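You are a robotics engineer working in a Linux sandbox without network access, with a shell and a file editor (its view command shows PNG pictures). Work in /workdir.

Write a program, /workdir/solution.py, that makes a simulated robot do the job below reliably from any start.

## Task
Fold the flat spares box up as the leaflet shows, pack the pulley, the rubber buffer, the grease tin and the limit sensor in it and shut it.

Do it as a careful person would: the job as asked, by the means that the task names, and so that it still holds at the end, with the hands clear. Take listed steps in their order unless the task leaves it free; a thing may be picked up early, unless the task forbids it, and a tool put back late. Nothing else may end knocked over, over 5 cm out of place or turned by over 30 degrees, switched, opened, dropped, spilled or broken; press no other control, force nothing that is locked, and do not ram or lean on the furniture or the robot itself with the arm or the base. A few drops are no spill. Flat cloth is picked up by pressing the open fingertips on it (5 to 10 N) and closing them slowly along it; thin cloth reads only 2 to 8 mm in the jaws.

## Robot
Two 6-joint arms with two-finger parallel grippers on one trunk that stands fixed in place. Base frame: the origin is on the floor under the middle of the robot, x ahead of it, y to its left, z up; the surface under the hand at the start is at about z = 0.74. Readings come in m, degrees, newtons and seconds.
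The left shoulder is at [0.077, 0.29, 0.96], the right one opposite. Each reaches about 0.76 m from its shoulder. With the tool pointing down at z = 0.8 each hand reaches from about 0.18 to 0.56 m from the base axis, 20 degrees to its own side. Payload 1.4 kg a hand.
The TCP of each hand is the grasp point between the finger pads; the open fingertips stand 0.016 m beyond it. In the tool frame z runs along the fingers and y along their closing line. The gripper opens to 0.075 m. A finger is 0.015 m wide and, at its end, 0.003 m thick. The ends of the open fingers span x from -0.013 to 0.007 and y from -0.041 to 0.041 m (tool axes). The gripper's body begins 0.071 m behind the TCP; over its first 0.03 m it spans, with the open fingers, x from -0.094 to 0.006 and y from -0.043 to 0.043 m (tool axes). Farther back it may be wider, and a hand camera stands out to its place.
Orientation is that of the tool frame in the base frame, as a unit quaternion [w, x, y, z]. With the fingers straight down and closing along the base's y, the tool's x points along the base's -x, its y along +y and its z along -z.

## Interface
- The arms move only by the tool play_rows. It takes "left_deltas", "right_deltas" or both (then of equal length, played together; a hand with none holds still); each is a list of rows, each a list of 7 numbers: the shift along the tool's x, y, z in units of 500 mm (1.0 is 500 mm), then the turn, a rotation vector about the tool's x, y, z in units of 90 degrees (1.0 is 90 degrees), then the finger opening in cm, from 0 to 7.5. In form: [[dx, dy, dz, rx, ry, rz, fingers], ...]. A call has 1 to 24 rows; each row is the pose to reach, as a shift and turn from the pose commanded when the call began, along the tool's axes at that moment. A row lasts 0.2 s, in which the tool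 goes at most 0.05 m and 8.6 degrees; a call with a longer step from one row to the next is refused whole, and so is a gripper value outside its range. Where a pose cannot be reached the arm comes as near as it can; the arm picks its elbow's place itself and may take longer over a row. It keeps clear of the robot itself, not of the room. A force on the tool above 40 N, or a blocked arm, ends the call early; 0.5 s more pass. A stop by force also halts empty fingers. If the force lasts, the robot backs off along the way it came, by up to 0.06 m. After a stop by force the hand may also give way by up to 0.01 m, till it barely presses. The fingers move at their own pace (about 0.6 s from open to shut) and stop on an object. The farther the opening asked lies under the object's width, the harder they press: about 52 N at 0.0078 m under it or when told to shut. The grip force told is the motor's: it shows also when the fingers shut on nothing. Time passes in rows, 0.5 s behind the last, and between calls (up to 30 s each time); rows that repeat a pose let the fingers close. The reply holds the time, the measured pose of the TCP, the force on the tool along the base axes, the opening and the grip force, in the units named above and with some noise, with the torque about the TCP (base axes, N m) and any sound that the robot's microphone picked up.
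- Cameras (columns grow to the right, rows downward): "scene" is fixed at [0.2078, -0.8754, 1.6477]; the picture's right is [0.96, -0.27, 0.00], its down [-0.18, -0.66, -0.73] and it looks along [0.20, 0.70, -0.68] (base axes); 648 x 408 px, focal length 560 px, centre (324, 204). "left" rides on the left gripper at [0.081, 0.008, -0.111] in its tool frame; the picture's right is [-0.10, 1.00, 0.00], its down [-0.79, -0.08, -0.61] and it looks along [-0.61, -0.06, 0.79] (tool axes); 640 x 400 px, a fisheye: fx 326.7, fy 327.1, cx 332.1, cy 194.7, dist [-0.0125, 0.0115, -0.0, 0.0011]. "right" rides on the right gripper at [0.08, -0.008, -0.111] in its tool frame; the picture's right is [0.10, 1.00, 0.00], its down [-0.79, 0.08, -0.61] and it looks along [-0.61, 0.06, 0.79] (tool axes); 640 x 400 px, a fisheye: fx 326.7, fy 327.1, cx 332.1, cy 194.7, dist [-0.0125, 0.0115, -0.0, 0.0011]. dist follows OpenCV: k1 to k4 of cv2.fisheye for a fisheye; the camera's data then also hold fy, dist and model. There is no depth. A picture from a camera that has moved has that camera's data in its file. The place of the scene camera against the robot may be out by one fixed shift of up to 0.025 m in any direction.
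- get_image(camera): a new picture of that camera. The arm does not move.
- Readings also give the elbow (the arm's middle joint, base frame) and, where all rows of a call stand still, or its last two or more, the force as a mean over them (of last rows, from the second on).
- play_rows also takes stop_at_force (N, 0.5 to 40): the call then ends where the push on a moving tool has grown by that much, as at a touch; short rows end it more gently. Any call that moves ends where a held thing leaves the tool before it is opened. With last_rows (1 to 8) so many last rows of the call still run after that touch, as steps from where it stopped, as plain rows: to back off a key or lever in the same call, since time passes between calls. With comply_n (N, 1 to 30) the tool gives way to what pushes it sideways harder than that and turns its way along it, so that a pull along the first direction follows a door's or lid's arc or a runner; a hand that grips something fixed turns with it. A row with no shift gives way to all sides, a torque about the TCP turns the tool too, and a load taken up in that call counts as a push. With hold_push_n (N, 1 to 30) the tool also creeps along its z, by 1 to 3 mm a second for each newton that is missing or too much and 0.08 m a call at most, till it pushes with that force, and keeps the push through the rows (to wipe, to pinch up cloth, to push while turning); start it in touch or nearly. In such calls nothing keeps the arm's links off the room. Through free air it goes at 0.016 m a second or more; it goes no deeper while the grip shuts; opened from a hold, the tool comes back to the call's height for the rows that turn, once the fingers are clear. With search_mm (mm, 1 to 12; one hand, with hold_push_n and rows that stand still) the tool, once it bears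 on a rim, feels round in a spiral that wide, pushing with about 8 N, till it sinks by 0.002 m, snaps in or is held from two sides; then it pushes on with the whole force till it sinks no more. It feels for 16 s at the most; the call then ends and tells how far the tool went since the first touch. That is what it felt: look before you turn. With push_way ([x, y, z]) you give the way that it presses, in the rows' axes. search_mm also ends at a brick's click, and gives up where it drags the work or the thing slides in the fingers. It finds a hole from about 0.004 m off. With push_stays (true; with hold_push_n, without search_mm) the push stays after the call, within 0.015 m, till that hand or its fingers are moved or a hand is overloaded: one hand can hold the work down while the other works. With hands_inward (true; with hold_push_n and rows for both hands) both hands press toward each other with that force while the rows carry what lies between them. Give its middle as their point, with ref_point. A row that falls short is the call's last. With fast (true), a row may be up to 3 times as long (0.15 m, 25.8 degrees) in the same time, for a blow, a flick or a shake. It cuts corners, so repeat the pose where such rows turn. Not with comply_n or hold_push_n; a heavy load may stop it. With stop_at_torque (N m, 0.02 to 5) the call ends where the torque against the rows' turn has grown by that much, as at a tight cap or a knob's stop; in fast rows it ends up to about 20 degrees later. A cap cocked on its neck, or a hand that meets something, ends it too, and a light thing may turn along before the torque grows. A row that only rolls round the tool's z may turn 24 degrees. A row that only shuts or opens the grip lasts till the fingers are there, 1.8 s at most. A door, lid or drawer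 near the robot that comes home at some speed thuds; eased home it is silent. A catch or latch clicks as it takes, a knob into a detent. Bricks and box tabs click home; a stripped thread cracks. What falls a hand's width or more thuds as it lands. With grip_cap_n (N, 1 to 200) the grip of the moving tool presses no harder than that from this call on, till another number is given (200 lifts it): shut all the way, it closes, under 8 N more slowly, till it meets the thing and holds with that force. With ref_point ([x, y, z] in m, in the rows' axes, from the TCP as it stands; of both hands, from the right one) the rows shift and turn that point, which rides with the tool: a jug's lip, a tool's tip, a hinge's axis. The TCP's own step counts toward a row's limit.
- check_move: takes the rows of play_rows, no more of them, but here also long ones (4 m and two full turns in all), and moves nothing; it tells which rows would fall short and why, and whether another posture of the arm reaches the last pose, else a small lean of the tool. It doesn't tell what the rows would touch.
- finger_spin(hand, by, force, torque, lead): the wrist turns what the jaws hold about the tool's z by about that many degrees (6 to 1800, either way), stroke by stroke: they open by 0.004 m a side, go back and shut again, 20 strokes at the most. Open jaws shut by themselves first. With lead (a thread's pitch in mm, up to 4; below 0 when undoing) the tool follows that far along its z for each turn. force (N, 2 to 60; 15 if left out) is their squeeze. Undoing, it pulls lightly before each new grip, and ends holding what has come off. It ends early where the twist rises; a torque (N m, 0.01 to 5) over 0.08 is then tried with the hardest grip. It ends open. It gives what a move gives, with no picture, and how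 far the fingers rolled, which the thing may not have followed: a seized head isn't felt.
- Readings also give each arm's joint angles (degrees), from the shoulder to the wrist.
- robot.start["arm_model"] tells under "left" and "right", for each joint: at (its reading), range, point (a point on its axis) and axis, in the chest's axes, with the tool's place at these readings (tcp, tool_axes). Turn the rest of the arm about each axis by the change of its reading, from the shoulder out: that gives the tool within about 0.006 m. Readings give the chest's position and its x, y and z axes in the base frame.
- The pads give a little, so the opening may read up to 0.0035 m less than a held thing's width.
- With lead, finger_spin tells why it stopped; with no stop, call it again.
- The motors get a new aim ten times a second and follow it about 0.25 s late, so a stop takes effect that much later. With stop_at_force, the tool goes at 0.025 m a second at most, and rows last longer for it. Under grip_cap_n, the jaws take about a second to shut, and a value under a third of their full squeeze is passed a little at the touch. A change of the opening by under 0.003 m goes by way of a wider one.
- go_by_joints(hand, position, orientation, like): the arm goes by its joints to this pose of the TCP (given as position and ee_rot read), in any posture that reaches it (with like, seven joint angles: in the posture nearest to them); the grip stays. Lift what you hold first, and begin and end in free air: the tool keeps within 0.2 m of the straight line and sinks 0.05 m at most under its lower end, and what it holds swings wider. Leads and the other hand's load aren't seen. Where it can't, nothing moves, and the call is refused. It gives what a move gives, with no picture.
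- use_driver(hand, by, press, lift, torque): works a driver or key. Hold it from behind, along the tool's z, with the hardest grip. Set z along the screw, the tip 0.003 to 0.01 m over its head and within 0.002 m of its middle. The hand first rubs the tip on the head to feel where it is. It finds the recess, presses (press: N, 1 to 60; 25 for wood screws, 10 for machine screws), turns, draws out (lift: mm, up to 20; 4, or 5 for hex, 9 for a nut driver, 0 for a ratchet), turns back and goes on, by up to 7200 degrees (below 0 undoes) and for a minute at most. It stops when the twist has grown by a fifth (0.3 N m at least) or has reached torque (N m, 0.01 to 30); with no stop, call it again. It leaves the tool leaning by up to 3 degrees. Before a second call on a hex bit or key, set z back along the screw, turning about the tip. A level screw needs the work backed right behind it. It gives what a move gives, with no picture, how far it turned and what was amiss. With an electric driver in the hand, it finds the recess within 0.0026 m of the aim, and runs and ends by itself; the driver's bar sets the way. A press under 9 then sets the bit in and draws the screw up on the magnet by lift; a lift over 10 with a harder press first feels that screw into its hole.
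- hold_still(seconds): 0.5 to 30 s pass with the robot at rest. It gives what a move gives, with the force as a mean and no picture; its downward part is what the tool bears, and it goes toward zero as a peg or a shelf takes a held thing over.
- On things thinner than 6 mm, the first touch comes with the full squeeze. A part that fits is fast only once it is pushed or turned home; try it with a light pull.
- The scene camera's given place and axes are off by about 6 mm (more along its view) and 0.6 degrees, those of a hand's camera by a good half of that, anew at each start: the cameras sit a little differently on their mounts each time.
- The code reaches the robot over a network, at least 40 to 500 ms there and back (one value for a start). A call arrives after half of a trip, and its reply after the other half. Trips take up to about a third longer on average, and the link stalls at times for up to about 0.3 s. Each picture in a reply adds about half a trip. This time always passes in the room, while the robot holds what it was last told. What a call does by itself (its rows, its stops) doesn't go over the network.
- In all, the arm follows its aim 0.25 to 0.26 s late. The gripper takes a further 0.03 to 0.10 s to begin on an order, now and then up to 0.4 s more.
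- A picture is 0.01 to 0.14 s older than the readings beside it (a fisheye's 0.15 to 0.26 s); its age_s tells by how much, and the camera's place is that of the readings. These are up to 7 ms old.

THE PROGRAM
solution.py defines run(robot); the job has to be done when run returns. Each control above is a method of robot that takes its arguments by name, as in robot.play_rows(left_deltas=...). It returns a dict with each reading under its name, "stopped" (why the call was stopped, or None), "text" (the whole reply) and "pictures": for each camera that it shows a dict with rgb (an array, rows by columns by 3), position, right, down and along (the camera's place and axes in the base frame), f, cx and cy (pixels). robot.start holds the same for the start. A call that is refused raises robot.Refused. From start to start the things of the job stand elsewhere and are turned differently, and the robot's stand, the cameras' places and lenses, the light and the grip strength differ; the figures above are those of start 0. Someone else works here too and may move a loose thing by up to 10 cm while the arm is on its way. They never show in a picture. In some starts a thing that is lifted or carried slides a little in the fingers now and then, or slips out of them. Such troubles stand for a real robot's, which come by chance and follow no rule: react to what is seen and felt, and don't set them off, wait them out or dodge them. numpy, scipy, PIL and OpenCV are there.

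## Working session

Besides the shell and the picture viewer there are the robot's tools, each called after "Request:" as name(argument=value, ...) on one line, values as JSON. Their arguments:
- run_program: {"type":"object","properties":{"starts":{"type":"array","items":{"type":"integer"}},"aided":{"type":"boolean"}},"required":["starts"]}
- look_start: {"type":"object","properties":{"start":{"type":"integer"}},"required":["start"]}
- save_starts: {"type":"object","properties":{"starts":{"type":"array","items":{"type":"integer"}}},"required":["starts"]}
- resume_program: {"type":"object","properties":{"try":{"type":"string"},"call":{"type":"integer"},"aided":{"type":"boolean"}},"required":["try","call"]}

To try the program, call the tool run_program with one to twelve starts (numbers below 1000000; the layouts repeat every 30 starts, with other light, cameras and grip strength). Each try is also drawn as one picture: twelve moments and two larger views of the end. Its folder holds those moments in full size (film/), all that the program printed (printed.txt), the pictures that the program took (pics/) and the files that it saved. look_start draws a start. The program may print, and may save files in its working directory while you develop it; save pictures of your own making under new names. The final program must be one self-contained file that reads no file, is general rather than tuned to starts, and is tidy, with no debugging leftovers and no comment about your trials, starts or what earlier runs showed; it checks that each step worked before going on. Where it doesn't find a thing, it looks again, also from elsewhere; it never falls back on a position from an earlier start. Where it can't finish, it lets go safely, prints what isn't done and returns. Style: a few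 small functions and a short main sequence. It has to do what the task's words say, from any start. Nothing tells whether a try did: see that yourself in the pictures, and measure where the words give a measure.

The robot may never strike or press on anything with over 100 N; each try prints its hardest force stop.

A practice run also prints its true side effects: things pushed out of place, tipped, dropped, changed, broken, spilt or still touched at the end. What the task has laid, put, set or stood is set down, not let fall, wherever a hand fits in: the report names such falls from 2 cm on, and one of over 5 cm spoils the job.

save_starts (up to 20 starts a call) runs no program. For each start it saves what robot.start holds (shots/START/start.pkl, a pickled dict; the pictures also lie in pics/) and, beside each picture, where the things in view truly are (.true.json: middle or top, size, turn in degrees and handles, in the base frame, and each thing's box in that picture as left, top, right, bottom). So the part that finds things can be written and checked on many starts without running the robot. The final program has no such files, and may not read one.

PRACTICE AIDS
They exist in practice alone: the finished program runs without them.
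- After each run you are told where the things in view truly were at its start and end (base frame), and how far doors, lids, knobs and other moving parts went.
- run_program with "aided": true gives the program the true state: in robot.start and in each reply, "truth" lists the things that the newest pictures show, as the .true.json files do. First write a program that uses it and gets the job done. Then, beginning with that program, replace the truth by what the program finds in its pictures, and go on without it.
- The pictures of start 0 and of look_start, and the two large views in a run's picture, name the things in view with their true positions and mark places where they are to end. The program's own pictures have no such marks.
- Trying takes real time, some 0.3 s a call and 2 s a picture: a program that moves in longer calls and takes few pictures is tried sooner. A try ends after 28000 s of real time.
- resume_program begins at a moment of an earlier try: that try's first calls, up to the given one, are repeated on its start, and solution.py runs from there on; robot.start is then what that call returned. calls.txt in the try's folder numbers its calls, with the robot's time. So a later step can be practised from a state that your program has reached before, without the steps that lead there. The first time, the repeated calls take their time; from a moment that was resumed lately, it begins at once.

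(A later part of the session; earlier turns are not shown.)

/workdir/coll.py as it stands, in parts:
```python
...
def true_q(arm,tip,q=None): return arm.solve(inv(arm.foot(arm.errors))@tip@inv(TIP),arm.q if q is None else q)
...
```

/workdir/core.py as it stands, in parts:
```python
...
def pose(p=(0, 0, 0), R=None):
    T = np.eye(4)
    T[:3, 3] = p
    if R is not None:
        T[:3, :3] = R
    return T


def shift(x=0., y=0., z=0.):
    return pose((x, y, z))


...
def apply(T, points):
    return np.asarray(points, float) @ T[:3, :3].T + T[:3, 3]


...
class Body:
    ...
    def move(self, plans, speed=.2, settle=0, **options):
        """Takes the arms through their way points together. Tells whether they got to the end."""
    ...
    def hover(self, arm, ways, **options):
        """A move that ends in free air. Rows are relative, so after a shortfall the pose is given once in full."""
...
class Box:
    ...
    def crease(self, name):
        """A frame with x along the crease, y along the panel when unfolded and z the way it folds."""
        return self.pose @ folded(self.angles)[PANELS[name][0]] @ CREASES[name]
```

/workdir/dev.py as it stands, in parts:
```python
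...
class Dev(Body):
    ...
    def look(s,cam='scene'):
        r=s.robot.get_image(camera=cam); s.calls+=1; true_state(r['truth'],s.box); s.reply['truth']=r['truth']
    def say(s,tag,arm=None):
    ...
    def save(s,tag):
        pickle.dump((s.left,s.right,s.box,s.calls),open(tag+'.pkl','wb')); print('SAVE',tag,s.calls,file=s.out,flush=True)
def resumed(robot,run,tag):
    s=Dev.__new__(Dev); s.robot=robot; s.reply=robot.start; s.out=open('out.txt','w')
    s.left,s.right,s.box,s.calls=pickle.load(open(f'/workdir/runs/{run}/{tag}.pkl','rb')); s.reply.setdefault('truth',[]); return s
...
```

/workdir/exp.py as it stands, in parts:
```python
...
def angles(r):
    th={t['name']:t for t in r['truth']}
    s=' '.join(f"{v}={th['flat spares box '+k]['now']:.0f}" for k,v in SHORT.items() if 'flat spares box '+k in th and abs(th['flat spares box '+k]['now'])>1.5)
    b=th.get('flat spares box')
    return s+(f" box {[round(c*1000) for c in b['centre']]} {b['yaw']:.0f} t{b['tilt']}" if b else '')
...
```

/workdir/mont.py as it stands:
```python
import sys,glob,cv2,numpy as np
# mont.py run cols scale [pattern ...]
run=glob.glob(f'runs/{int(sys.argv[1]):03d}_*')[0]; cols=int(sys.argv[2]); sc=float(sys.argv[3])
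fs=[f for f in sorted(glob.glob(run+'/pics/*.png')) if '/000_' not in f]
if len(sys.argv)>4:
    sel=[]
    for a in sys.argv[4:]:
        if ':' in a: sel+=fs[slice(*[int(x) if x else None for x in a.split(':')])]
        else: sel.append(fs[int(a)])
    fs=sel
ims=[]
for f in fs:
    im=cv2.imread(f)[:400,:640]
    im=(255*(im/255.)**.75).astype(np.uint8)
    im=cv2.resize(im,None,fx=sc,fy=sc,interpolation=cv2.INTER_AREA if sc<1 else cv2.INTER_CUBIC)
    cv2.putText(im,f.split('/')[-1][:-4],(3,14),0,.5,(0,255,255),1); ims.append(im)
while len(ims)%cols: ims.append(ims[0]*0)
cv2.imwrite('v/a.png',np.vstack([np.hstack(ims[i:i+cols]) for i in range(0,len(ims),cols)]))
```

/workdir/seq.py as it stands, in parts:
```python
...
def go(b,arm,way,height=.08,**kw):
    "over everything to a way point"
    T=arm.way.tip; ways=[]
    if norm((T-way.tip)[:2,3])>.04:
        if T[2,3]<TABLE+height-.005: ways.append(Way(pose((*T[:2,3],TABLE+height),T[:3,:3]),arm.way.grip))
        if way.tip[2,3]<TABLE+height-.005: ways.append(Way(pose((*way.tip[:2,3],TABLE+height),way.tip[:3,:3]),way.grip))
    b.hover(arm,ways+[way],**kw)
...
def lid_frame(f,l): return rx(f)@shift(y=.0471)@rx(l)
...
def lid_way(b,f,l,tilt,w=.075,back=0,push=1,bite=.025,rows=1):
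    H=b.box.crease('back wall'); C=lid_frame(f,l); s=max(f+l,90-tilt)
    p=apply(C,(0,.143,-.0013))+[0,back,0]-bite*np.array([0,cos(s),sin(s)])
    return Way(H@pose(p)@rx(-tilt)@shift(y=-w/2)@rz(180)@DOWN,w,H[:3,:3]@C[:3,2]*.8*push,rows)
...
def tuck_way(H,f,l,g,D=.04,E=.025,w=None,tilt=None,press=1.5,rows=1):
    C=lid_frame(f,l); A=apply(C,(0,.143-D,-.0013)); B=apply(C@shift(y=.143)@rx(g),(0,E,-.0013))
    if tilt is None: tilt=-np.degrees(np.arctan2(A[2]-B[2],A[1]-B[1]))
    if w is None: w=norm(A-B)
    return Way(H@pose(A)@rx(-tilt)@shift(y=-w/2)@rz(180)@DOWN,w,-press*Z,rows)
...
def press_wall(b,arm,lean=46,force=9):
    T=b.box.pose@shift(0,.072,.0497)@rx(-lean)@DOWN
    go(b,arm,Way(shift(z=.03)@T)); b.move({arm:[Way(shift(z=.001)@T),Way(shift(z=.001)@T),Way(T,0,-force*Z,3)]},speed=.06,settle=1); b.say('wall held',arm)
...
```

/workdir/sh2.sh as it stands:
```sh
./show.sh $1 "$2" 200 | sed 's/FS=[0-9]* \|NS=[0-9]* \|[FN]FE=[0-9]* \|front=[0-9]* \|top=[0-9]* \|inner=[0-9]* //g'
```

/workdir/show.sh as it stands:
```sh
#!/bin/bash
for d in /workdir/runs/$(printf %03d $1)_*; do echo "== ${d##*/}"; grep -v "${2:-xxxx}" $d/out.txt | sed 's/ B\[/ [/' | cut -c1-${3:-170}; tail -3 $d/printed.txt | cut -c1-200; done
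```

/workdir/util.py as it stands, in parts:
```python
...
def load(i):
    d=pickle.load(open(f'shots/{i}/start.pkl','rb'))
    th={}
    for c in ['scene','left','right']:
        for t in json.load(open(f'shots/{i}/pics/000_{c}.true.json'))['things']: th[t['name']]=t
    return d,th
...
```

```bash
cd /workdir; cat > t1.py <<'E'
from seq import *
L,R,box,_=pickle.load(open('runs/040_start26/packed.pkl','rb'))
H=box.crease('back wall')
print(np.degrees(R.limits))
for arm in (R,L):
  for f,l in ((0,0),(18,5),(35,8),(50,10),(80,10)):
    o=''
    for tilt in (0,15,25,35,45,60,80):
        T=H@pose(apply(lid_frame(f,l),(0,.143,0)))@rx(tilt)@shift(z=.02)@rz(180)@DOWN
        q,m=coll.true_q(arm,T,arm.zero); o+=f' {tilt}:{m*1000:.0f} J4={np.degrees(q[3]):.0f} J5={np.degrees(q[4]):.0f}|'
    print(arm.name,f,l,o)
E
python3 t1.py
```

```text
[[-148.0 173.0]
 [-88.0 118.0]
 [2.0 175.0]
 [-88.0 88.0]
 [2.0 178.0]
 [-118.0 118.0]]
right 0 0  0:0 J4=32 J5=90| 15:0 J4=36 J5=104| 25:0 J4=41 J5=113| 35:0 J4=48 J5=121| 45:0 J4=57 J5=128| 60:0 J4=74 J5=136| 80:104 J4=88 J5=142|
right 18 5  0:0 J4=48 J5=90| 15:0 J4=52 J5=104| 25:0 J4=57 J5=113| 35:0 J4=63 J5=120| 45:0 J4=71 J5=127| 60:0 J4=86 J5=134| 80:167 J4=88 J5=140|
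right 35 8  0:0 J4=60 J5=90| 15:0 J4=66 J5=104| 25:0 J4=72 J5=112| 35:0 J4=78 J5=119| 45:0 J4=86 J5=125| 60:75 J4=88 J5=132| 80:330 J4=88 J5=138|
right 50 10  0:0 J4=69 J5=90| 15:0 J4=77 J5=103| 25:0 J4=84 J5=110| 35:19 J4=88 J5=117| 45:75 J4=88 J5=122| 60:285 J4=88 J5=129| 80:371 J4=88 J5=135|
right 80 10  0:0 J4=79 J5=90| 15:30 J4=88 J5=101| 25:139 J4=88 J5=107| 35:184 J4=88 J5=113| 45:270 J4=87 J5=118| 60:274 J4=88 J5=124| 80:346 J4=88 J5=129|
left 0 0  0:89 J4=65 J5=89| 15:41 J4=55 J5=81| 25:14 J4=63 J5=75| 35:0 J4=31 J5=69| 45:0 J4=9 J5=63| 60:0 J4=-21 J5=55| 80:0 J4=-59 J5=48|
left 18 5  0:91 J4=76 J5=89| 15:44 J4=67 J5=81| 25:12 J4=60 J5=75| 35:0 J4=39 J5=69| 45:0 J4=17 J5=62| 60:0 J4=-14 J5=54| 80:0 J4=-56 J5=47|
left 35 8  0:68 J4=77 J5=89| 15:35 J4=75 J5=80| 25:1 J4=74 J5=74| 35:0 J4=42 J5=67| 45:0 J4=22 J5=61| 60:0 J4=-8 J5=52| 80:0 J4=-53 J5=44|
left 50 10  0:62 J4=79 J5=89| 15:20 J4=79 J5=80| 25:0 J4=66 J5=73| 35:0 J4=44 J5=66| 45:0 J4=26 J5=59| 60:0 J4=-4 J5=49| 80:0 J4=-51 J5=40|
left 80 10  0:104 J4=86 J5=89| 15:0 J4=77 J5=78| 25:0 J4=61 J5=71| 35:0 J4=46 J5=62| 45:0 J4=31 J5=54| 60:0 J4=6 J5=42| 80:0 J4=-47 J5=29|
```

```bash
cd /workdir; cat >> seq.py <<'E'
def lift_lid(b,arm):
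    H=b.box.crease('back wall'); f0,l0=b.box.angles['back wall'],b.box.angles['lid']
    def way(f,l,tilt,w,dz=0,rows=1,pull=0): return Way(H@shift(z=dz)@pose(apply(lid_frame(f,l),(0,.143,0)))@rx(tilt)@shift(z=.02)@rz(180)@DOWN,w,(H@rx(f))[:3,1]*pull,rows)
    go(b,arm,way(f0,l0,0,.04,.04)); b.move({arm:[way(f0,l0,0,.04)]},settle=1); b.move({arm:[way(f0,l0,0,0)]},settle=3,grip_cap_n=20); b.say('flap held',arm)
    b.move({arm:[way(f,l,t,0,pull=1) for f,l,t in ((8,2,10),(18,4,20),(28,6,26),(38,8,26),(48,10,22))]},speed=.1,settle=1); b.say('lifted',arm)
    b.move({arm:[way(f,l,t,0) for f,l,t in ((34,8,25),(20,4,20),)]},speed=.1,settle=1)
    b.move({arm:[way(16,3,15,.06,0,3),way(16,3,10,.06,.04)]},grip_cap_n=200); b.look(); b.say('off')
E
cat > solution.py <<'E'
import sys; sys.path.insert(0,'/workdir')
from seq import *
@guarded
def run(robot):
    b=resumed(robot,'040_start26','packed'); b.look()
    press_wall(b,b.left); arm=b.right
    lift_lid(b,arm); b.save("lifted")
    f0,l0=b.box.angles['back wall'],b.box.angles['lid']; H=b.box.crease('back wall')
    assert f0+l0>10
    k=lid_way(b,f0,l0,40,w=.07,back=.016,push=0,bite=.03)
    b.hover(arm,[lid_way(b,f0,l0,40,w=.07,back=.03,push=0,bite=-.02),k]); b.say('under',arm)
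    for part in (((f0+8,l0+2,38),(45,5,32),(60,7,25)),((77,9,20),(88,16,18),(90,26,18)),((90,38,16),(90,48,14))):
        b.move({arm:[lid_way(b,*k,w=.07,bite=.036) for k in part]},speed=.1,settle=1); b.say(str(part[-1]),arm)
    b.look('right'); b.save('half')
    T=b.left.way.tip
    b.move({b.left:[Way(T,rows=2),Way(shift(0,.01,.006)@T),Way(shift(0,.10,.05)@T)]}); b.look('left'); b.say('free',arm)
    for part in (((90,56,10),(89,64,3)),):
        b.move({arm:[lid_way(b,*k,w=.07,bite=.036) for k in part]},speed=.1,settle=1); b.say(str(part[-1]),arm)
    b.look('left'); b.look('right'); b.save('low')
E
```

```text
(no output)
```

Request:
resume_program(try="040_start26", call=329, aided=true)

```text
start 26: the program ran to its end; ended at 675 s after 20 calls; force stops 0; side effects: spares box lid is still touched; picture: runs/044_start26/film.png
truly, at the start (base frame, m): flat spares box middle [0.351, 0.028, 0.741], turned 170.0 degrees; pulley middle [0.55, 0.185, 0.749], turned 179.0 degrees; flat spares box inside top [0.351, 0.027, 0.743], turned 170.0 degrees; rubber buffer middle [0.567, -0.119, 0.749], turned -114.0 degrees; grease tin middle [0.558, 0.03, 0.749], turned -34.0 degrees; limit sensor middle [0.595, 0.126, 0.748], turned 98.0 degrees; flat spares box back wall middle [0.333, -0.07, 0.741], turned to -0.0 degrees (shut 90.0, open 0.0); flat spares box lid middle [0.316, -0.164, 0.741], turned to 0.0 degrees (shut 90.0, open 0.0); flat spares box right lid wing middle [0.232, -0.152, 0.741], turned to 0.0 degrees (shut 90.0, open 0.0); flat spares box right back ear middle [0.24, -0.053, 0.741], turned to 0.0 degrees (shut 90.0, open 0.0); flat spares box left lid wing middle [0.399, -0.182, 0.741], turned to 0.0 degrees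 (shut 90.0, open 0.0); flat spares box left back ear middle [0.427, -0.086, 0.741], turned to 0.0 degrees (shut 90.0, open 0.0); flat spares box inner wall middle [0.378, 0.18, 0.741], turned to 0.0 degrees (shut 90.0, open 0.0); flat spares box wall top middle [0.373, 0.154, 0.741], turned to -0.0 degrees (shut 90.0, open 0.0); flat spares box right front ear middle [0.276, 0.146, 0.741], turned to -0.0 degrees (shut 90.0, open 0.0); flat spares box lid flap middle [0.3, -0.253, 0.741], turned to 0.0 degrees (shut 90.0, open 0.0)
truly, at the end (base frame, m): flat spares box middle [0.336, 0.012, 0.741], turned 180.0 degrees; pulley middle [0.305, 0.041, 0.752], turned -168.0 degrees; flat spares box inside top [0.336, 0.01, 0.743], turned 180.0 degrees; rubber buffer middle [0.31, -0.014, 0.752], turned -133.0 degrees; grease tin middle [0.362, -0.02, 0.752], turned -8.0 degrees; limit sensor middle [0.361, 0.037, 0.751], turned 89.0 degrees; flat spares box lid flap middle [0.336, 0.07, 0.844], turned to 87.7 degrees (shut 90.0, open 0.0); flat spares box lid middle [0.336, -0.002, 0.824], turned to 59.4 degrees (shut 90.0, open 0.0); flat spares box wall top middle [0.336, 0.085, 0.789], turned to 87.1 degrees (shut 90.0, open 0.0); flat spares box right lid wing middle [0.269, 0.009, 0.81], turned to 90.0 degrees (shut 90.0, open 0.0); flat spares box inner wall middle [0.336, 0.081, 0.766], turned to 92.0 degrees (shut 90.0, open 0.0); flat spares box left lid wing middle [0.403, 0.009, 0.81], turned to 91.6 degrees (shut 90.0, open 0.0); flat spares box front wall middle [0.336, 0.089, 0.765], turned to 89.4 degrees (shut 90.0, open 0.0); flat spares box right front ear middle [0.294, 0.085, 0.765], turned to 89.6 degrees (shut 90.0, open 0.0); flat spares box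 right side middle [0.264, 0.012, 0.765], turned to 89.9 degrees (shut 90.0, open 0.0); flat spares box left side middle [0.408, 0.011, 0.765], turned to 89.1 degrees (shut 90.0, open 0.0)
truly, parts that move: flat spares box back wall turns from 90 (shut) to 0 (open) degrees: -0 at the start, -0 to -0 on the way, 0 at the end; flat spares box lid turns from 90 (shut) to 0 (open) degrees: 0 at the start, -0.9 to 59.9 on the way, 59.4 at the end; flat spares box right lid wing turns from 90 (shut) to 0 (open) degrees: 0 at the start, 0 to 90 on the way, 90 at the end; flat spares box right back ear turns from 90 (shut) to 0 (open) degrees: 0 at the start, 0 to 0 on the way, 0 at the end; flat spares box left lid wing turns from 90 (shut) to 0 (open) degrees: 0 at the start, 0 to 91.6 on the way, 91.6 at the end; flat spares box left back ear turns from 90 (shut) to 0 (open) degrees: 0 at the start, 0 to 0 on the way, 0 at the end; flat spares box inner wall turns from 90 (shut) to 0 (open) degrees: 0 at the start, 0 to 92 on the way, 92 at the end; flat spares box wall top turns from 90 (shut) to 0 (open) degrees: -0 at the start, -0 to 87.1 on the way, 87.1 at the end
```

```bash
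cd /workdir; ./sh2.sh 44;  python3 mont.py 44 3 0.75
```

```text
== 044_start26
332 wall held [0.1 75.2 45.5] w0.0 g41 F[-3.9 0.0 12.3] flap=89 Nwing=90 [331.6 3.6] -0.4 
335 flap held [-0.4 -266.0 21.8] w2.3 g22 F[-4.0 0.1 2.7] flap=91 Fwing=92 Nwing=90 [331.6 3.6] -0.4 
336 lifted [-1.9 -180.4 176.6] w2.3 g23 F[0.8 -2.1 -1.7] back=44 lid=13 flap=58 Fwing=92 Nwing=90 [333.1 2.7] 0.6 t2
339 off  back=11 flap=88 Fwing=92 [331.9 3.4] -0.5 
SAVE lifted 339
340 under [-1.3 -233.9 34.4] w69.9 g0 F[-1.3 -1.0 3.1] back=11 flap=88 Fwing=92 Nwing=90 [331.9 3.4] -0.5 
341 (60, 7, 25) [0.4 -109.6 156.3] w69.9 g0 F[-5.8 -1.7 -1.8] back=59 lid=10 flap=88 Fwing=92 Nwing=90 [332.0 3.8] -0.4 t1
342 (90, 26, 18) [-2.8 0.3 156.1] w69.9 g1 F[-5.7 -6.4 -0.7] back=91 lid=24 flap=88 Fwing=92 Nwing=90 [332.1 3.7] -0.3 
343 (90, 48, 14) [-2.1 36.3 130.0] w69.9 g0 F[-5.0 -5.2 -0.1] back=91 lid=46 flap=88 Fwing=92 Nwing=90 [332.2 3.7] -0.3 
SAVE half 344
346 free [-2.2 36.2 130.0] w69.9 g0 F[-5.2 -5.0 0.0] back=91 lid=46 flap=88 Fwing=92 Nwing=90 [332.2 3.7] -0.3 
347 (89, 64, 3) [-3.0 48.0 101.1] w69.9 g0 F[-6.5 -7.6 0.3] back=90 lid=60 flap=88 Fwing=92 Nwing=90 [336.1 11.8] -0.1 
SAVE low 349
```

View /workdir/v/a.png

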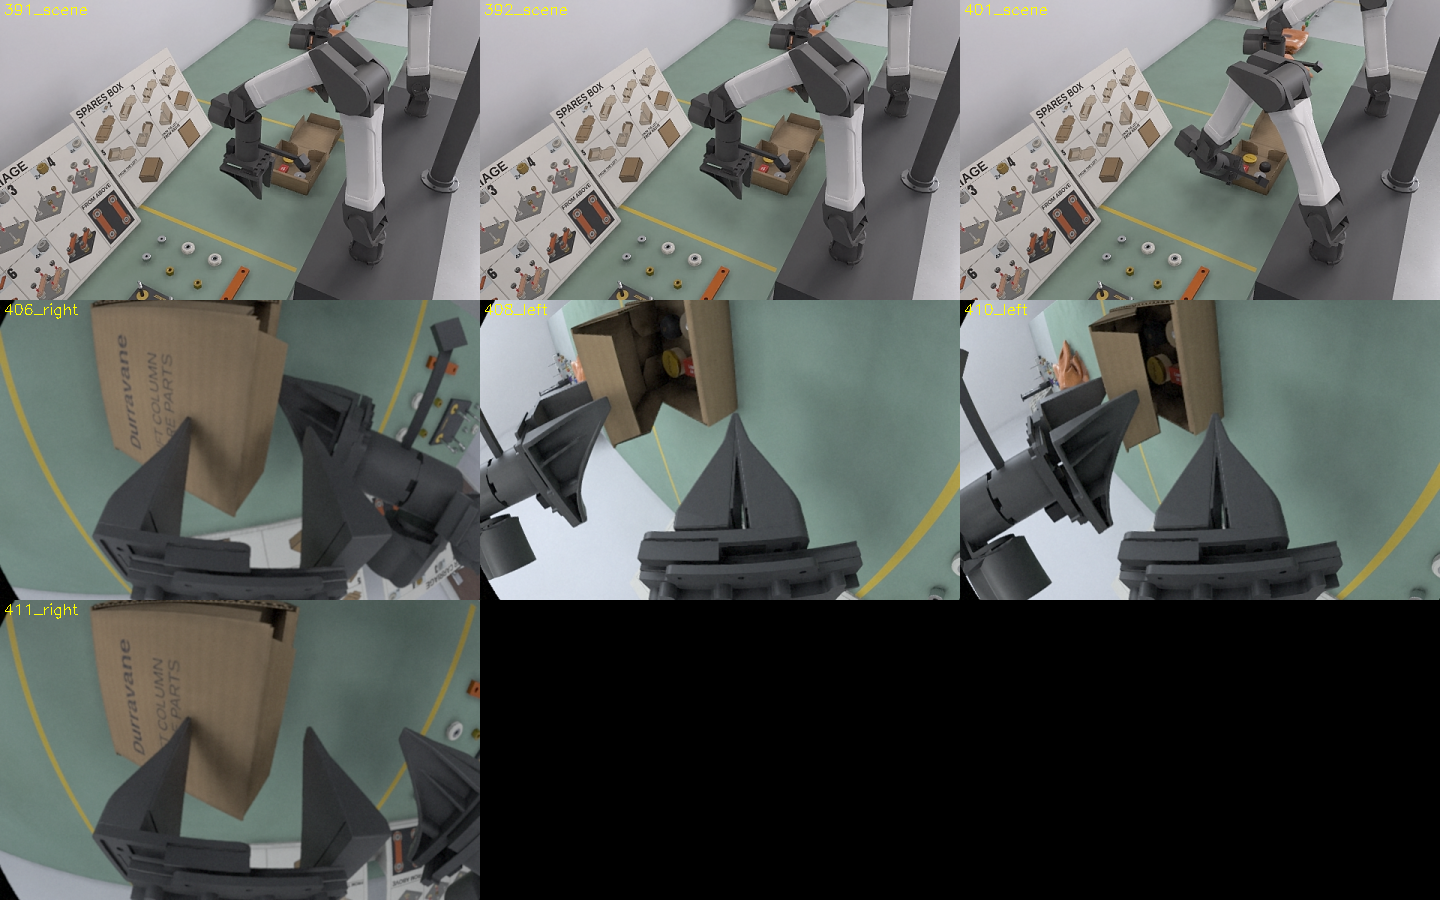

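```bash
cd /workdir; cat > solution.py <<'E'
import sys; sys.path.insert(0,'/workdir')
from seq import *
@guarded
def run(robot):
    b=resumed(robot,'044_start26','low'); b.look('left'); arm=b.right
    H=b.box.crease('back wall'); kw=dict(D=.04,E=.016,press=1)
    b.move({arm:[tuck_way(H,89,66,90,w=.07,tilt=-3,**kw),tuck_way(H,89,70,90,w=.07,tilt=-6,**kw)]},speed=.06,settle=1); b.say('70',arm)
    b.move({arm:[tuck_way(H,89,70,108,rows=4,**kw)]},speed=.06,settle=1); b.say('tuck',arm); b.look('left')
    b.move({arm:[tuck_way(H,89,74,108,rows=2,**kw),tuck_way(H,89,79,106,rows=2,**kw)]},speed=.06,settle=1); b.say('in',arm); b.look('left'); b.save('in')
    kw['press']=2
    b.move({arm:[tuck_way(H,89,79,100,w=.07,tilt=0,rows=3,**kw),tuck_way(H,90,86,90,w=.07,tilt=8,rows=3,**kw)]},speed=.06,settle=1); b.say('86',arm)
    kw['press']=8
    b.move({arm:[tuck_way(H,90,90,90,w=.07,tilt=8,rows=3,**kw)]},speed=.06,settle=2); b.say('shut',arm); b.look('left')
    b.move({arm:[Way(shift(z=.05)@arm.way.tip,.07)]},speed=.04,settle=2); b.look(); b.say('off',arm); b.look('left')
E
```

```text
(no output)
```

Request:
resume_program(try="044_start26", call=349, aided=true)

```text
start 26: the program ran to its end; ended at 688 s after 12 calls; force stops 0; side effects: spares box lid is still touched; picture: runs/045_start26/film.png
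truly, at the start (base frame, m): flat spares box middle [0.351, 0.028, 0.741], turned 170.0 degrees; pulley middle [0.55, 0.185, 0.749], turned 179.0 degrees; flat spares box inside top [0.351, 0.027, 0.743], turned 170.0 degrees; rubber buffer middle [0.567, -0.119, 0.749], turned -114.0 degrees; grease tin middle [0.558, 0.03, 0.749], turned -34.0 degrees; limit sensor middle [0.595, 0.126, 0.748], turned 98.0 degrees; flat spares box back wall middle [0.333, -0.07, 0.741], turned to -0.0 degrees (shut 90.0, open 0.0); flat spares box lid middle [0.316, -0.164, 0.741], turned to 0.0 degrees (shut 90.0, open 0.0); flat spares box right lid wing middle [0.232, -0.152, 0.741], turned to 0.0 degrees (shut 90.0, open 0.0); flat spares box right back ear middle [0.24, -0.053, 0.741], turned to 0.0 degrees (shut 90.0, open 0.0); flat spares box left lid wing middle [0.399, -0.182, 0.741], turned to 0.0 degrees (shut 90.0, open 0.0); flat spares box left back ear middle [0.427, -0.086, 0.741], turned to 0.0 degrees (shut 90.0, open 0.0); flat spares box inner wall middle [0.378, 0.18, 0.741], turned to 0.0 degrees (shut 90.0, open 0.0); flat spares box wall top middle [0.373, 0.154, 0.741], turned to -0.0 degrees (shut 90.0, open 0.0); flat spares box right front ear middle [0.276, 0.146, 0.741], turned to -0.0 degrees (shut 90.0, open 0.0); flat spares box lid flap middle [0.3, -0.253, 0.741], turned to 0.0 degrees (shut 90.0, open 0.0)
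truly, at the end (base frame, m): flat spares box middle [0.342, 0.021, 0.741], turned -180.0 degrees; pulley middle [0.312, 0.05, 0.752], turned -168.0 degrees; flat spares box inside top [0.342, 0.019, 0.743], turned -180.0 degrees; rubber buffer middle [0.317, -0.006, 0.752], turned -133.0 degrees; grease tin middle [0.369, -0.011, 0.752], turned -8.0 degrees; limit sensor middle [0.368, 0.045, 0.751], turned 90.0 degrees; flat spares box lid flap middle [0.342, 0.077, 0.837], turned to 89.3 degrees (shut 90.0, open 0.0); flat spares box lid middle [0.343, 0.004, 0.821], turned to 66.7 degrees (shut 90.0, open 0.0); flat spares box wall top middle [0.342, 0.094, 0.789], turned to 87.2 degrees (shut 90.0, open 0.0); flat spares box inner wall middle [0.342, 0.09, 0.766], turned to 91.9 degrees (shut 90.0, open 0.0); flat spares box right lid wing middle [0.275, 0.015, 0.807], turned to 89.8 degrees (shut 90.0, open 0.0); flat spares box front wall middle [0.342, 0.098, 0.765], turned to 89.4 degrees (shut 90.0, open 0.0); flat spares box left lid wing middle [0.409, 0.015, 0.807], turned to 91.1 degrees (shut 90.0, open 0.0); flat spares box right front ear middle [0.3, 0.094, 0.765], turned to 89.6 degrees (shut 90.0, open 0.0); flat spares box right side middle [0.271, 0.021, 0.765], turned to 89.9 degrees (shut 90.0, open 0.0); flat spares box left side middle [0.414, 0.021, 0.765], turned to 89.1 degrees (shut 90.0, open 0.0)
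truly, parts that move: flat spares box back wall turns from 90 (shut) to 0 (open) degrees: -0 at the start, -0 to 85.9 on the way, 85.9 at the end; flat spares box lid turns from 90 (shut) to 0 (open) degrees: 0 at the start, -0.9 to 78.7 on the way, 66.7 at the end; flat spares box right lid wing turns from 90 (shut) to 0 (open) degrees: 0 at the start, 0 to 90 on the way, 89.8 at the end; flat spares box right back ear turns from 90 (shut) to 0 (open) degrees: 0 at the start, 0 to 0 on the way, 0 at the end; flat spares box left lid wing turns from 90 (shut) to 0 (open) degrees: 0 at the start, 0 to 91.6 on the way, 91.1 at the end; flat spares box left back ear turns from 90 (shut) to 0 (open) degrees: 0 at the start, 0 to 0 on the way, 0 at the end; flat spares box inner wall turns from 90 (shut) to 0 (open) degrees: 0 at the start, 0 to 92 on the way, 91.9 at the end; flat spares box wall top turns from 90 (shut) to 0 (open) degrees: -0 at the start, -0 to 87.2 on the way, 87.2 at the end
```

```bash
cd /workdir; ./sh2.sh 45;  python3 mont.py 45 3 0.75
```

```text
== 045_start26
351 70 [-5.5 47.1 83.7] w69.9 g0 F[-8.6 -9.7 0.3] back=90 lid=66 flap=88 Fwing=92 Nwing=90 [342.7 19.6] -0.2 
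352 tuck [-6.4 27.5 85.2] w41.5 g7 F[7.8 9.3 3.9] back=85 lid=72 flap=123 Fwing=92 Nwing=90 [341.5 21.3] -0.2 
354 in [-7.2 33.4 69.5] w41.5 g7 F[-8.7 -9.8 3.3] back=86 lid=78 flap=122 Fwing=92 Nwing=90 [341.5 21.0] -0.2 
SAVE in 355
356 86 [-11.0 36.7 69.9] w70.5 g0 F[4.7 0.9 19.6] back=86 lid=79 flap=88 Fwing=91 Nwing=90 [340.2 17.5] 0.3 
357 shut [-12.6 34.3 63.3] w70.5 g0 F[-0.4 -3.4 30.4] back=86 lid=79 flap=88 Fwing=91 Nwing=90 [340.2 17.5] 0.3 
360 off [-5.3 49.2 102.0] w70.2 g0 F[3.7 3.7 -2.1] back=86 lid=67 flap=89 Fwing=91 Nwing=90 [342.5 20.9] 0.3 
```

```bash
cd /workdir; cat > solution.py <<'E'
import sys; sys.path.insert(0,'/workdir')
from seq import *
@guarded
def run(robot):
    b=resumed(robot,'045_start26','in'); b.look('left'); arm=b.right
    H=b.box.crease('back wall'); kw=dict(D=.04,E=.016,press=1)
    T=arm.way.tip; w=arm.way.grip
    b.move({arm:[Way(shift(z=-.013)@T,w,arm.way.force,rows=4)]},speed=.06,settle=1); b.say('in',arm); b.look('left'); b.look('left'); H=b.box.crease('back wall')
    kw['press']=2
    b.move({arm:[tuck_way(H,86,86,100,w=.06,tilt=3,rows=4,**kw)]},speed=.06,settle=1); b.say('open',arm); b.save('open')
    b.move({arm:[tuck_way(H,88,88,90,w=.06,tilt=12,rows=3,**kw)]},speed=.06,settle=1); b.say('88',arm)
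    kw['press']=8
    b.move({arm:[tuck_way(H,90,90,90,w=.06,tilt=12,rows=3,**kw)]},speed=.06,settle=2); b.say('shut',arm); b.look('left')
    b.move({arm:[Way(shift(z=.05)@arm.way.tip,.07)]},speed=.04,settle=2); b.look(); b.say('off',arm); b.look('left')
E
```

```text
(no output)
```

Request:
resume_program(try="045_start26", call=355, aided=true)

```text
start 26: the program ran to its end; ended at 692 s after 11 calls; force stops 0; side effects: spares box lid is still touched; picture: runs/046_start26/film.png
truly, at the start (base frame, m): flat spares box middle [0.351, 0.028, 0.741], turned 170.0 degrees; pulley middle [0.55, 0.185, 0.749], turned 179.0 degrees; flat spares box inside top [0.351, 0.027, 0.743], turned 170.0 degrees; rubber buffer middle [0.567, -0.119, 0.749], turned -114.0 degrees; grease tin middle [0.558, 0.03, 0.749], turned -34.0 degrees; limit sensor middle [0.595, 0.126, 0.748], turned 98.0 degrees; flat spares box back wall middle [0.333, -0.07, 0.741], turned to -0.0 degrees (shut 90.0, open 0.0); flat spares box lid middle [0.316, -0.164, 0.741], turned to 0.0 degrees (shut 90.0, open 0.0); flat spares box right lid wing middle [0.232, -0.152, 0.741], turned to 0.0 degrees (shut 90.0, open 0.0); flat spares box right back ear middle [0.24, -0.053, 0.741], turned to 0.0 degrees (shut 90.0, open 0.0); flat spares box left lid wing middle [0.399, -0.182, 0.741], turned to 0.0 degrees (shut 90.0, open 0.0); flat spares box left back ear middle [0.427, -0.086, 0.741], turned to 0.0 degrees (shut 90.0, open 0.0); flat spares box inner wall middle [0.378, 0.18, 0.741], turned to 0.0 degrees (shut 90.0, open 0.0); flat spares box wall top middle [0.373, 0.154, 0.741], turned to -0.0 degrees (shut 90.0, open 0.0); flat spares box right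 front ear middle [0.276, 0.146, 0.741], turned to -0.0 degrees (shut 90.0, open 0.0); flat spares box lid flap middle [0.3, -0.253, 0.741], turned to 0.0 degrees (shut 90.0, open 0.0)
truly, at the end (base frame, m): flat spares box middle [0.338, 0.007, 0.741], turned -180.0 degrees; pulley middle [0.307, 0.037, 0.752], turned -167.0 degrees; flat spares box inside top [0.338, 0.006, 0.743], turned -180.0 degrees; rubber buffer middle [0.312, -0.019, 0.752], turned -133.0 degrees; grease tin middle [0.364, -0.024, 0.752], turned -7.0 degrees; limit sensor middle [0.363, 0.033, 0.751], turned 90.0 degrees; flat spares box lid flap middle [0.337, 0.064, 0.83], turned to 89.3 degrees (shut 90.0, open 0.0); flat spares box wall top middle [0.337, 0.081, 0.789], turned to 87.1 degrees (shut 90.0, open 0.0); flat spares box lid middle [0.338, -0.009, 0.818], turned to 71.2 degrees (shut 90.0, open 0.0); flat spares box inner wall middle [0.337, 0.077, 0.766], turned to 92.1 degrees (shut 90.0, open 0.0); flat spares box front wall middle [0.337, 0.084, 0.765], turned to 89.4 degrees (shut 90.0, open 0.0); flat spares box left lid wing middle [0.405, 0.002, 0.803], turned to 90.6 degrees (shut 90.0, open 0.0); flat spares box right front ear middle [0.295, 0.08, 0.765], turned to 89.6 degrees (shut 90.0, open 0.0); flat spares box right lid wing middle [0.271, 0.001, 0.803], turned to 89.2 degrees (shut 90.0, open 0.0); flat spares box left side middle [0.41, 0.008, 0.765], turned to 89.5 degrees (shut 90.0, open 0.0); flat spares box right side middle [0.266, 0.007, 0.765], turned to 89.9 degrees (shut 90.0, open 0.0)
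truly, parts that move: flat spares box back wall turns from 90 (shut) to 0 (open) degrees: -0 at the start, -0 to 84.4 on the way, 84.4 at the end; flat spares box lid turns from 90 (shut) to 0 (open) degrees: 0 at the start, 0 to 92.7 on the way, 71.2 at the end; flat spares box right lid wing turns from 90 (shut) to 0 (open) degrees: 0 at the start, 0 to 90 on the way, 89.2 at the end; flat spares box right back ear turns from 90 (shut) to 0 (open) degrees: 0 at the start, 0 to 0 on the way, 0 at the end; flat spares box left lid wing turns from 90 (shut) to 0 (open) degrees: 0 at the start, 0 to 91.6 on the way, 90.6 at the end; flat spares box left back ear turns from 90 (shut) to 0 (open) degrees: 0 at the start, 0 to 0 on the way, 0 at the end; flat spares box inner wall turns from 90 (shut) to 0 (open) degrees: 0 at the start, 0 to 92.1 on the way, 92.1 at the end; flat spares box wall top turns from 90 (shut) to 0 (open) degrees: -0 at the start, -0 to 87.1 on the way, 87.1 at the end
```

```bash
cd /workdir; ./sh2.sh 46;  python3 mont.py 46 3 0.75
```

```text
== 046_start26
357 in [-6.2 37.3 58.1] w42.6 g12 F[5.7 10.1 7.3] back=86 lid=84 flap=120 Fwing=91 Nwing=89 [337.5 8.5] 0.5 
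360 open [-2.8 46.4 61.2] w60.6 g0 F[7.6 8.7 -1.3] back=89 lid=84 flap=93 Fwing=91 Nwing=89 [337.7 7.7] 0.4 
SAVE open 360
361 88 [-2.2 48.1 58.1] w60.6 g0 F[6.5 7.1 -0.6] back=89 lid=88 flap=91 Fwing=91 Nwing=89 [337.7 7.8] 0.5 
362 shut [-1.4 48.5 48.9] w60.6 g0 F[-5.2 -4.5 3.1] back=90 lid=93 flap=89 Fwing=91 Nwing=89 [337.7 7.6] 0.4 
365 off [1.1 55.1 102.3] w72.5 g0 F[1.5 2.0 -3.5] back=84 lid=71 flap=89 Fwing=91 Nwing=89 [337.8 7.3] 0.6 
```

View /workdir/v/a.png

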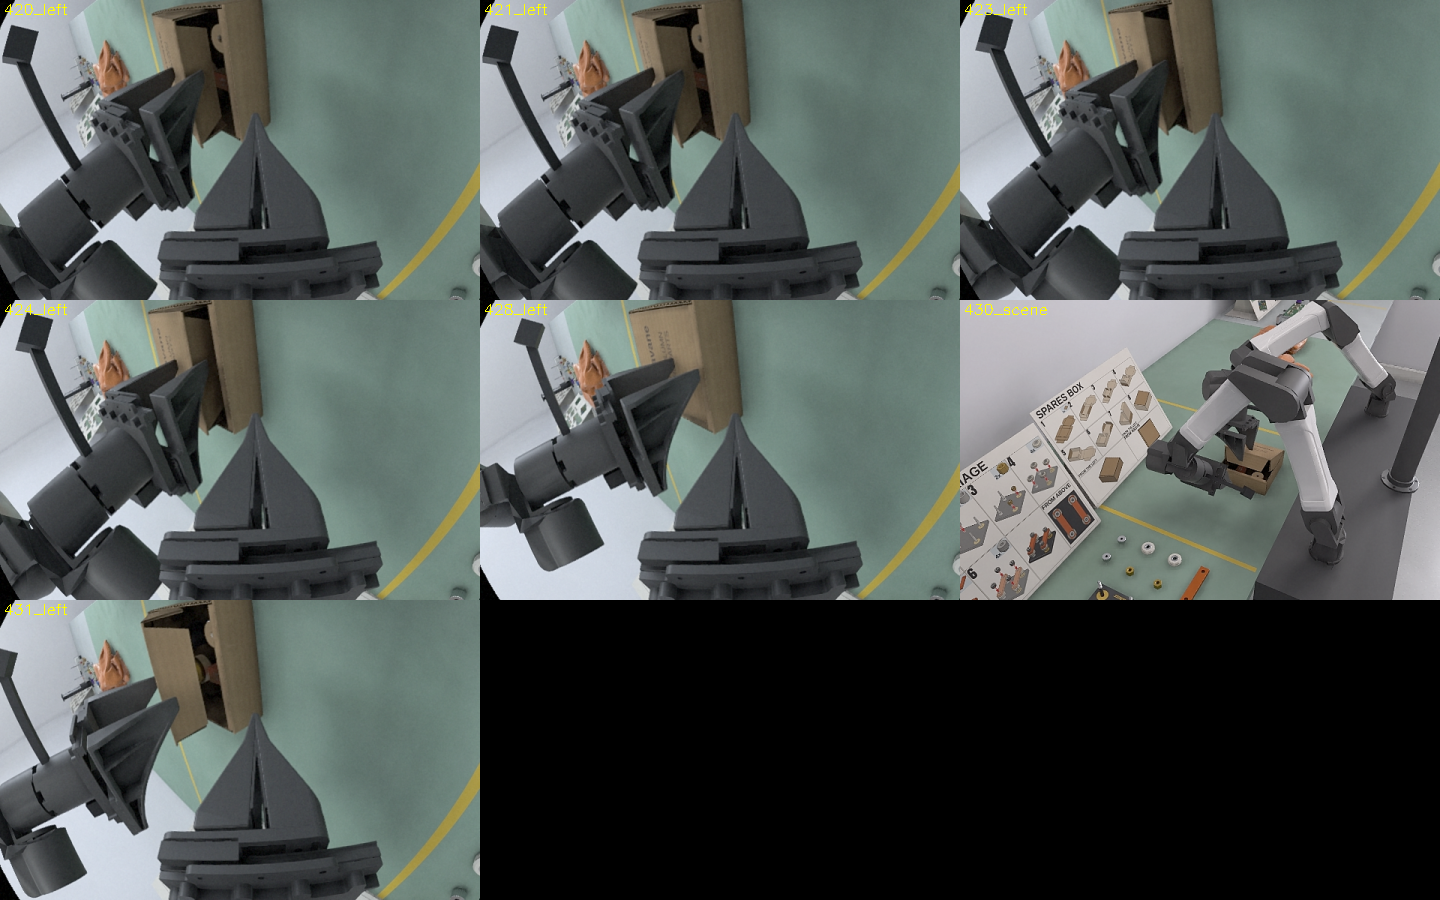

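```bash
cd /workdir; cat runs/035_start26/solution.py; ./sh2.sh 35 | tail -22; cat runs/036_start26/solution.py; cat runs/029_start26/solution.py
```

```text
import sys; sys.path.insert(0,'/workdir')
from seq import *
@guarded
def run(robot):
    b=resumed(robot,'034_start26','wings'); b.look()
    sweep(b,b.right,'near wing',-.038,0,roll=-24,top=168,width=.26,w=.05,trace=True)
    sweep(b,b.right,'far wing',.038,180,roll=24,top=168,width=.26,w=.05) 
    b.save('wings')
    raise_panel(b,b.right,'flap',0,180,top=172,width=.125,w=.05)
    unhold(b,b.left); park(b,b.right); b.look(); b.save('flap')
    slide(b,b.left,shift(.33,0,TABLE))
    crush_ear(b,b.right,'far back ear'); crush_ear(b,b.right,'near back ear'); b.save('crushed')
    lift_lid(b,b.right); b.save('lifted')
    raise_lid(b,b.right); b.look('right'); b.look('left'); b.look(); b.save('half')
   ! 284 right hand out of reach, approached as far as the arm can: row 1 (row 1: the arm would meet the other arm; short by 0.009 m and 0.0 degrees)
   ! 284 the right forearm leant on something, up to 8 N
284 ear top [27.2 -70.9 28.5] w0.0 g40 F[-5.1 -8.9 2.3] FBE=109 NBE=69 [333.2 3.5] -0.4 
   ! 285 right hand out of reach, approached as far as the arm can: row 1 (row 1: the arm would meet the other arm; short by 0.016 m and 0.0 degrees)
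   ! 285 the left forearm leant on something, up to 8 N
   ! 286 right hand out of reach, approached as far as the arm can: row 1 (row 1: the arm would meet the other arm; short by 0.016 m and 0.0 degrees)
   ! 286 the left forearm leant on something, up to 8 N
   ! 287 the left forearm leant on something, up to 8 N
288 off  FBE=72 NBE=69 [331.4 2.1] -0.6 
291 ear top [-63.0 -33.1 24.9] w0.0 g40 F[5.9 1.9 0.8] FBE=72 NBE=172 [331.2 1.8] -0.6 
293 off  FBE=72 NBE=91 [330.9 1.8] -0.6 
SAVE crushed 293
296 flap held [-0.9 -268.1 22.0] w2.3 g22 F[-0.3 -0.0 3.1] flap=85 Fwing=92 Nwing=90 [331.0 1.8] -0.5 
297 lifted [-2.7 -223.4 134.1] w2.3 g23 F[-3.4 -2.3 -2.1] lid=31 flap=61 Fwing=92 [331.9 4.5] 0.4 t1
300 off  lid=8 flap=77 Fwing=92 [330.4 0.8] -0.6 
SAVE lifted 300
   ! 301 stopped in row 10 (right hand): the force on the tool passed its limit at 40 N (the readings are from after the stop); the commanded pose is now the measured one
   ! 302 stopped (right hand): the force on the tool passed its limit at 50 N (the readings are from after the stop); the commanded pose is now the measured one
304 (40, 10, 40) [-4.9 -174.9 153.6] w74.8 g0 F[0.8 -1.6 -3.0] NBE=91 flap=90 Nwing=90 [331.0 4.7] -0.2 
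306 (70, 17, 35) [-4.5 -74.6 197.1] w74.8 g0 F[-6.4 -0.7 -2.5] FBE=72 NBE=91 [331.0 4.4] -0.3 
308 (88, 28, 30) [-5.5 -0.9 183.5] w74.8 g0 F[-7.1 -4.9 -1.4] FBE=72 NBE=91 [330.9 4.1] -0.2 
SAVE half 311
import sys; sys.path.insert(0,'/workdir')
from seq import *
@guarded
def run(robot):
    b=resumed(robot,'035_start26','flap'); b.look()
    slide(b,b.left,shift(.33,0,TABLE))
    crush_ear(b,b.right,'far back ear'); crush_ear(b,b.right,'near back ear'); b.save('crushed')
    lift_lid(b,b.right); b.save('lifted')
    assert b.box.angles['lid']+b.box.angles['back wall']>12
    raise_lid(b,b.right); b.save('half')
    free_wall(b,b.left); park(b,b.left); b.look(); b.say('free',b.right)
    arm=b.right
    for k in ((88,38,28),(88,48,25),(86,58,20),(84,68,15),(84,76,12)):
        b.move({arm:[lid_way(b,*k)]},speed=.1,settle=1); b.look(); b.say(str(k),arm); b.save(f'l{k[1]}')
    b.look('right'); b.look('left')
import sys; sys.path.insert(0,'/workdir')
from seq import *
@guarded
def run(robot):
    b=resumed(robot,'026_start26','held'); arm=b.left; angles=dict(b.box.angles); b.look()
    H=b.box.crease('front wall')
    def way(f,d,lean,w=None,back=0,dz=0,push=1,rows=1):
        E,n=wall_edge(f,d); s=max(f+d,75)
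        A=E-.011*np.array([0,cos(s),sin(s)])+np.array([0,np.interp(f+d,[120,180],[.003,0])+back,dz])
        if w is None: w=(.0013-A[1])/cos(lean)
        F=n*np.interp(f+d,[50,80,120,160,200,230],[0,1.2,1.5,2.8,2.8,0])*push
        return Way(H@pose(A)@rx(-lean)@shift(y=w/2)@DOWN,w,H[:3,:3]@F,rows)
    def low(w,z,rows=1,press=0): return Way(H@shift(0,.0013-w/2,z-.0013)@DOWN,w,-press*Z,rows)
    b.move({arm:[way(90,d,l,rows=2) for d,l in ((95,21),(105,18),(120,13))]},speed=.06,settle=1); b.say('120',arm)
    b.move({arm:[way(90,d,l,rows=2) for d,l in ((135,7),)]+[low(.034,.012,2),low(.034,.003,2)]},speed=.06,settle=1); b.say('down',arm); b.look('left')
    k=low(.011,.003)
    b.move({arm:[k._replace(rows=4),k._replace(grip=0)]},settle=2,grip_cap_n=30); b.say('pinch',arm); b.look('left')
    b.move({arm:[k._replace(grip=0.03,rows=2),low(.03,.075)]},grip_cap_n=200); b.look(); b.say('open',arm)
    T=b.box.pose@shift(0,.072,.051)@rz(-90)@DOWN
    go(b,arm,Way(shift(z=.02)@T)); b.save('pinched')
    for f in (5,10,15,22,30):
        b.move({arm:[Way(T,0,-f*Z,2)]},speed=.06,settle=1); b.say(f'press {f}',arm)
    b.move({arm:[Way(T,rows=2),Way(shift(z=.03)@T)]}); b.look('left'); b.look(); b.say('off')
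    def way(out,z,w,press=0): return Way(b.box.pose@shift(-(.0715+out),-.05,z)@ry(2)@rx(22)@rz(90)@DOWN,w,-press*Z)
    b.move({b.right:[way(.003,.022,.04)._replace(rows=2),way(.003,.075,.04)]}); b.look(); b.say('free'); b.save('wall')
    b.look('right')
```

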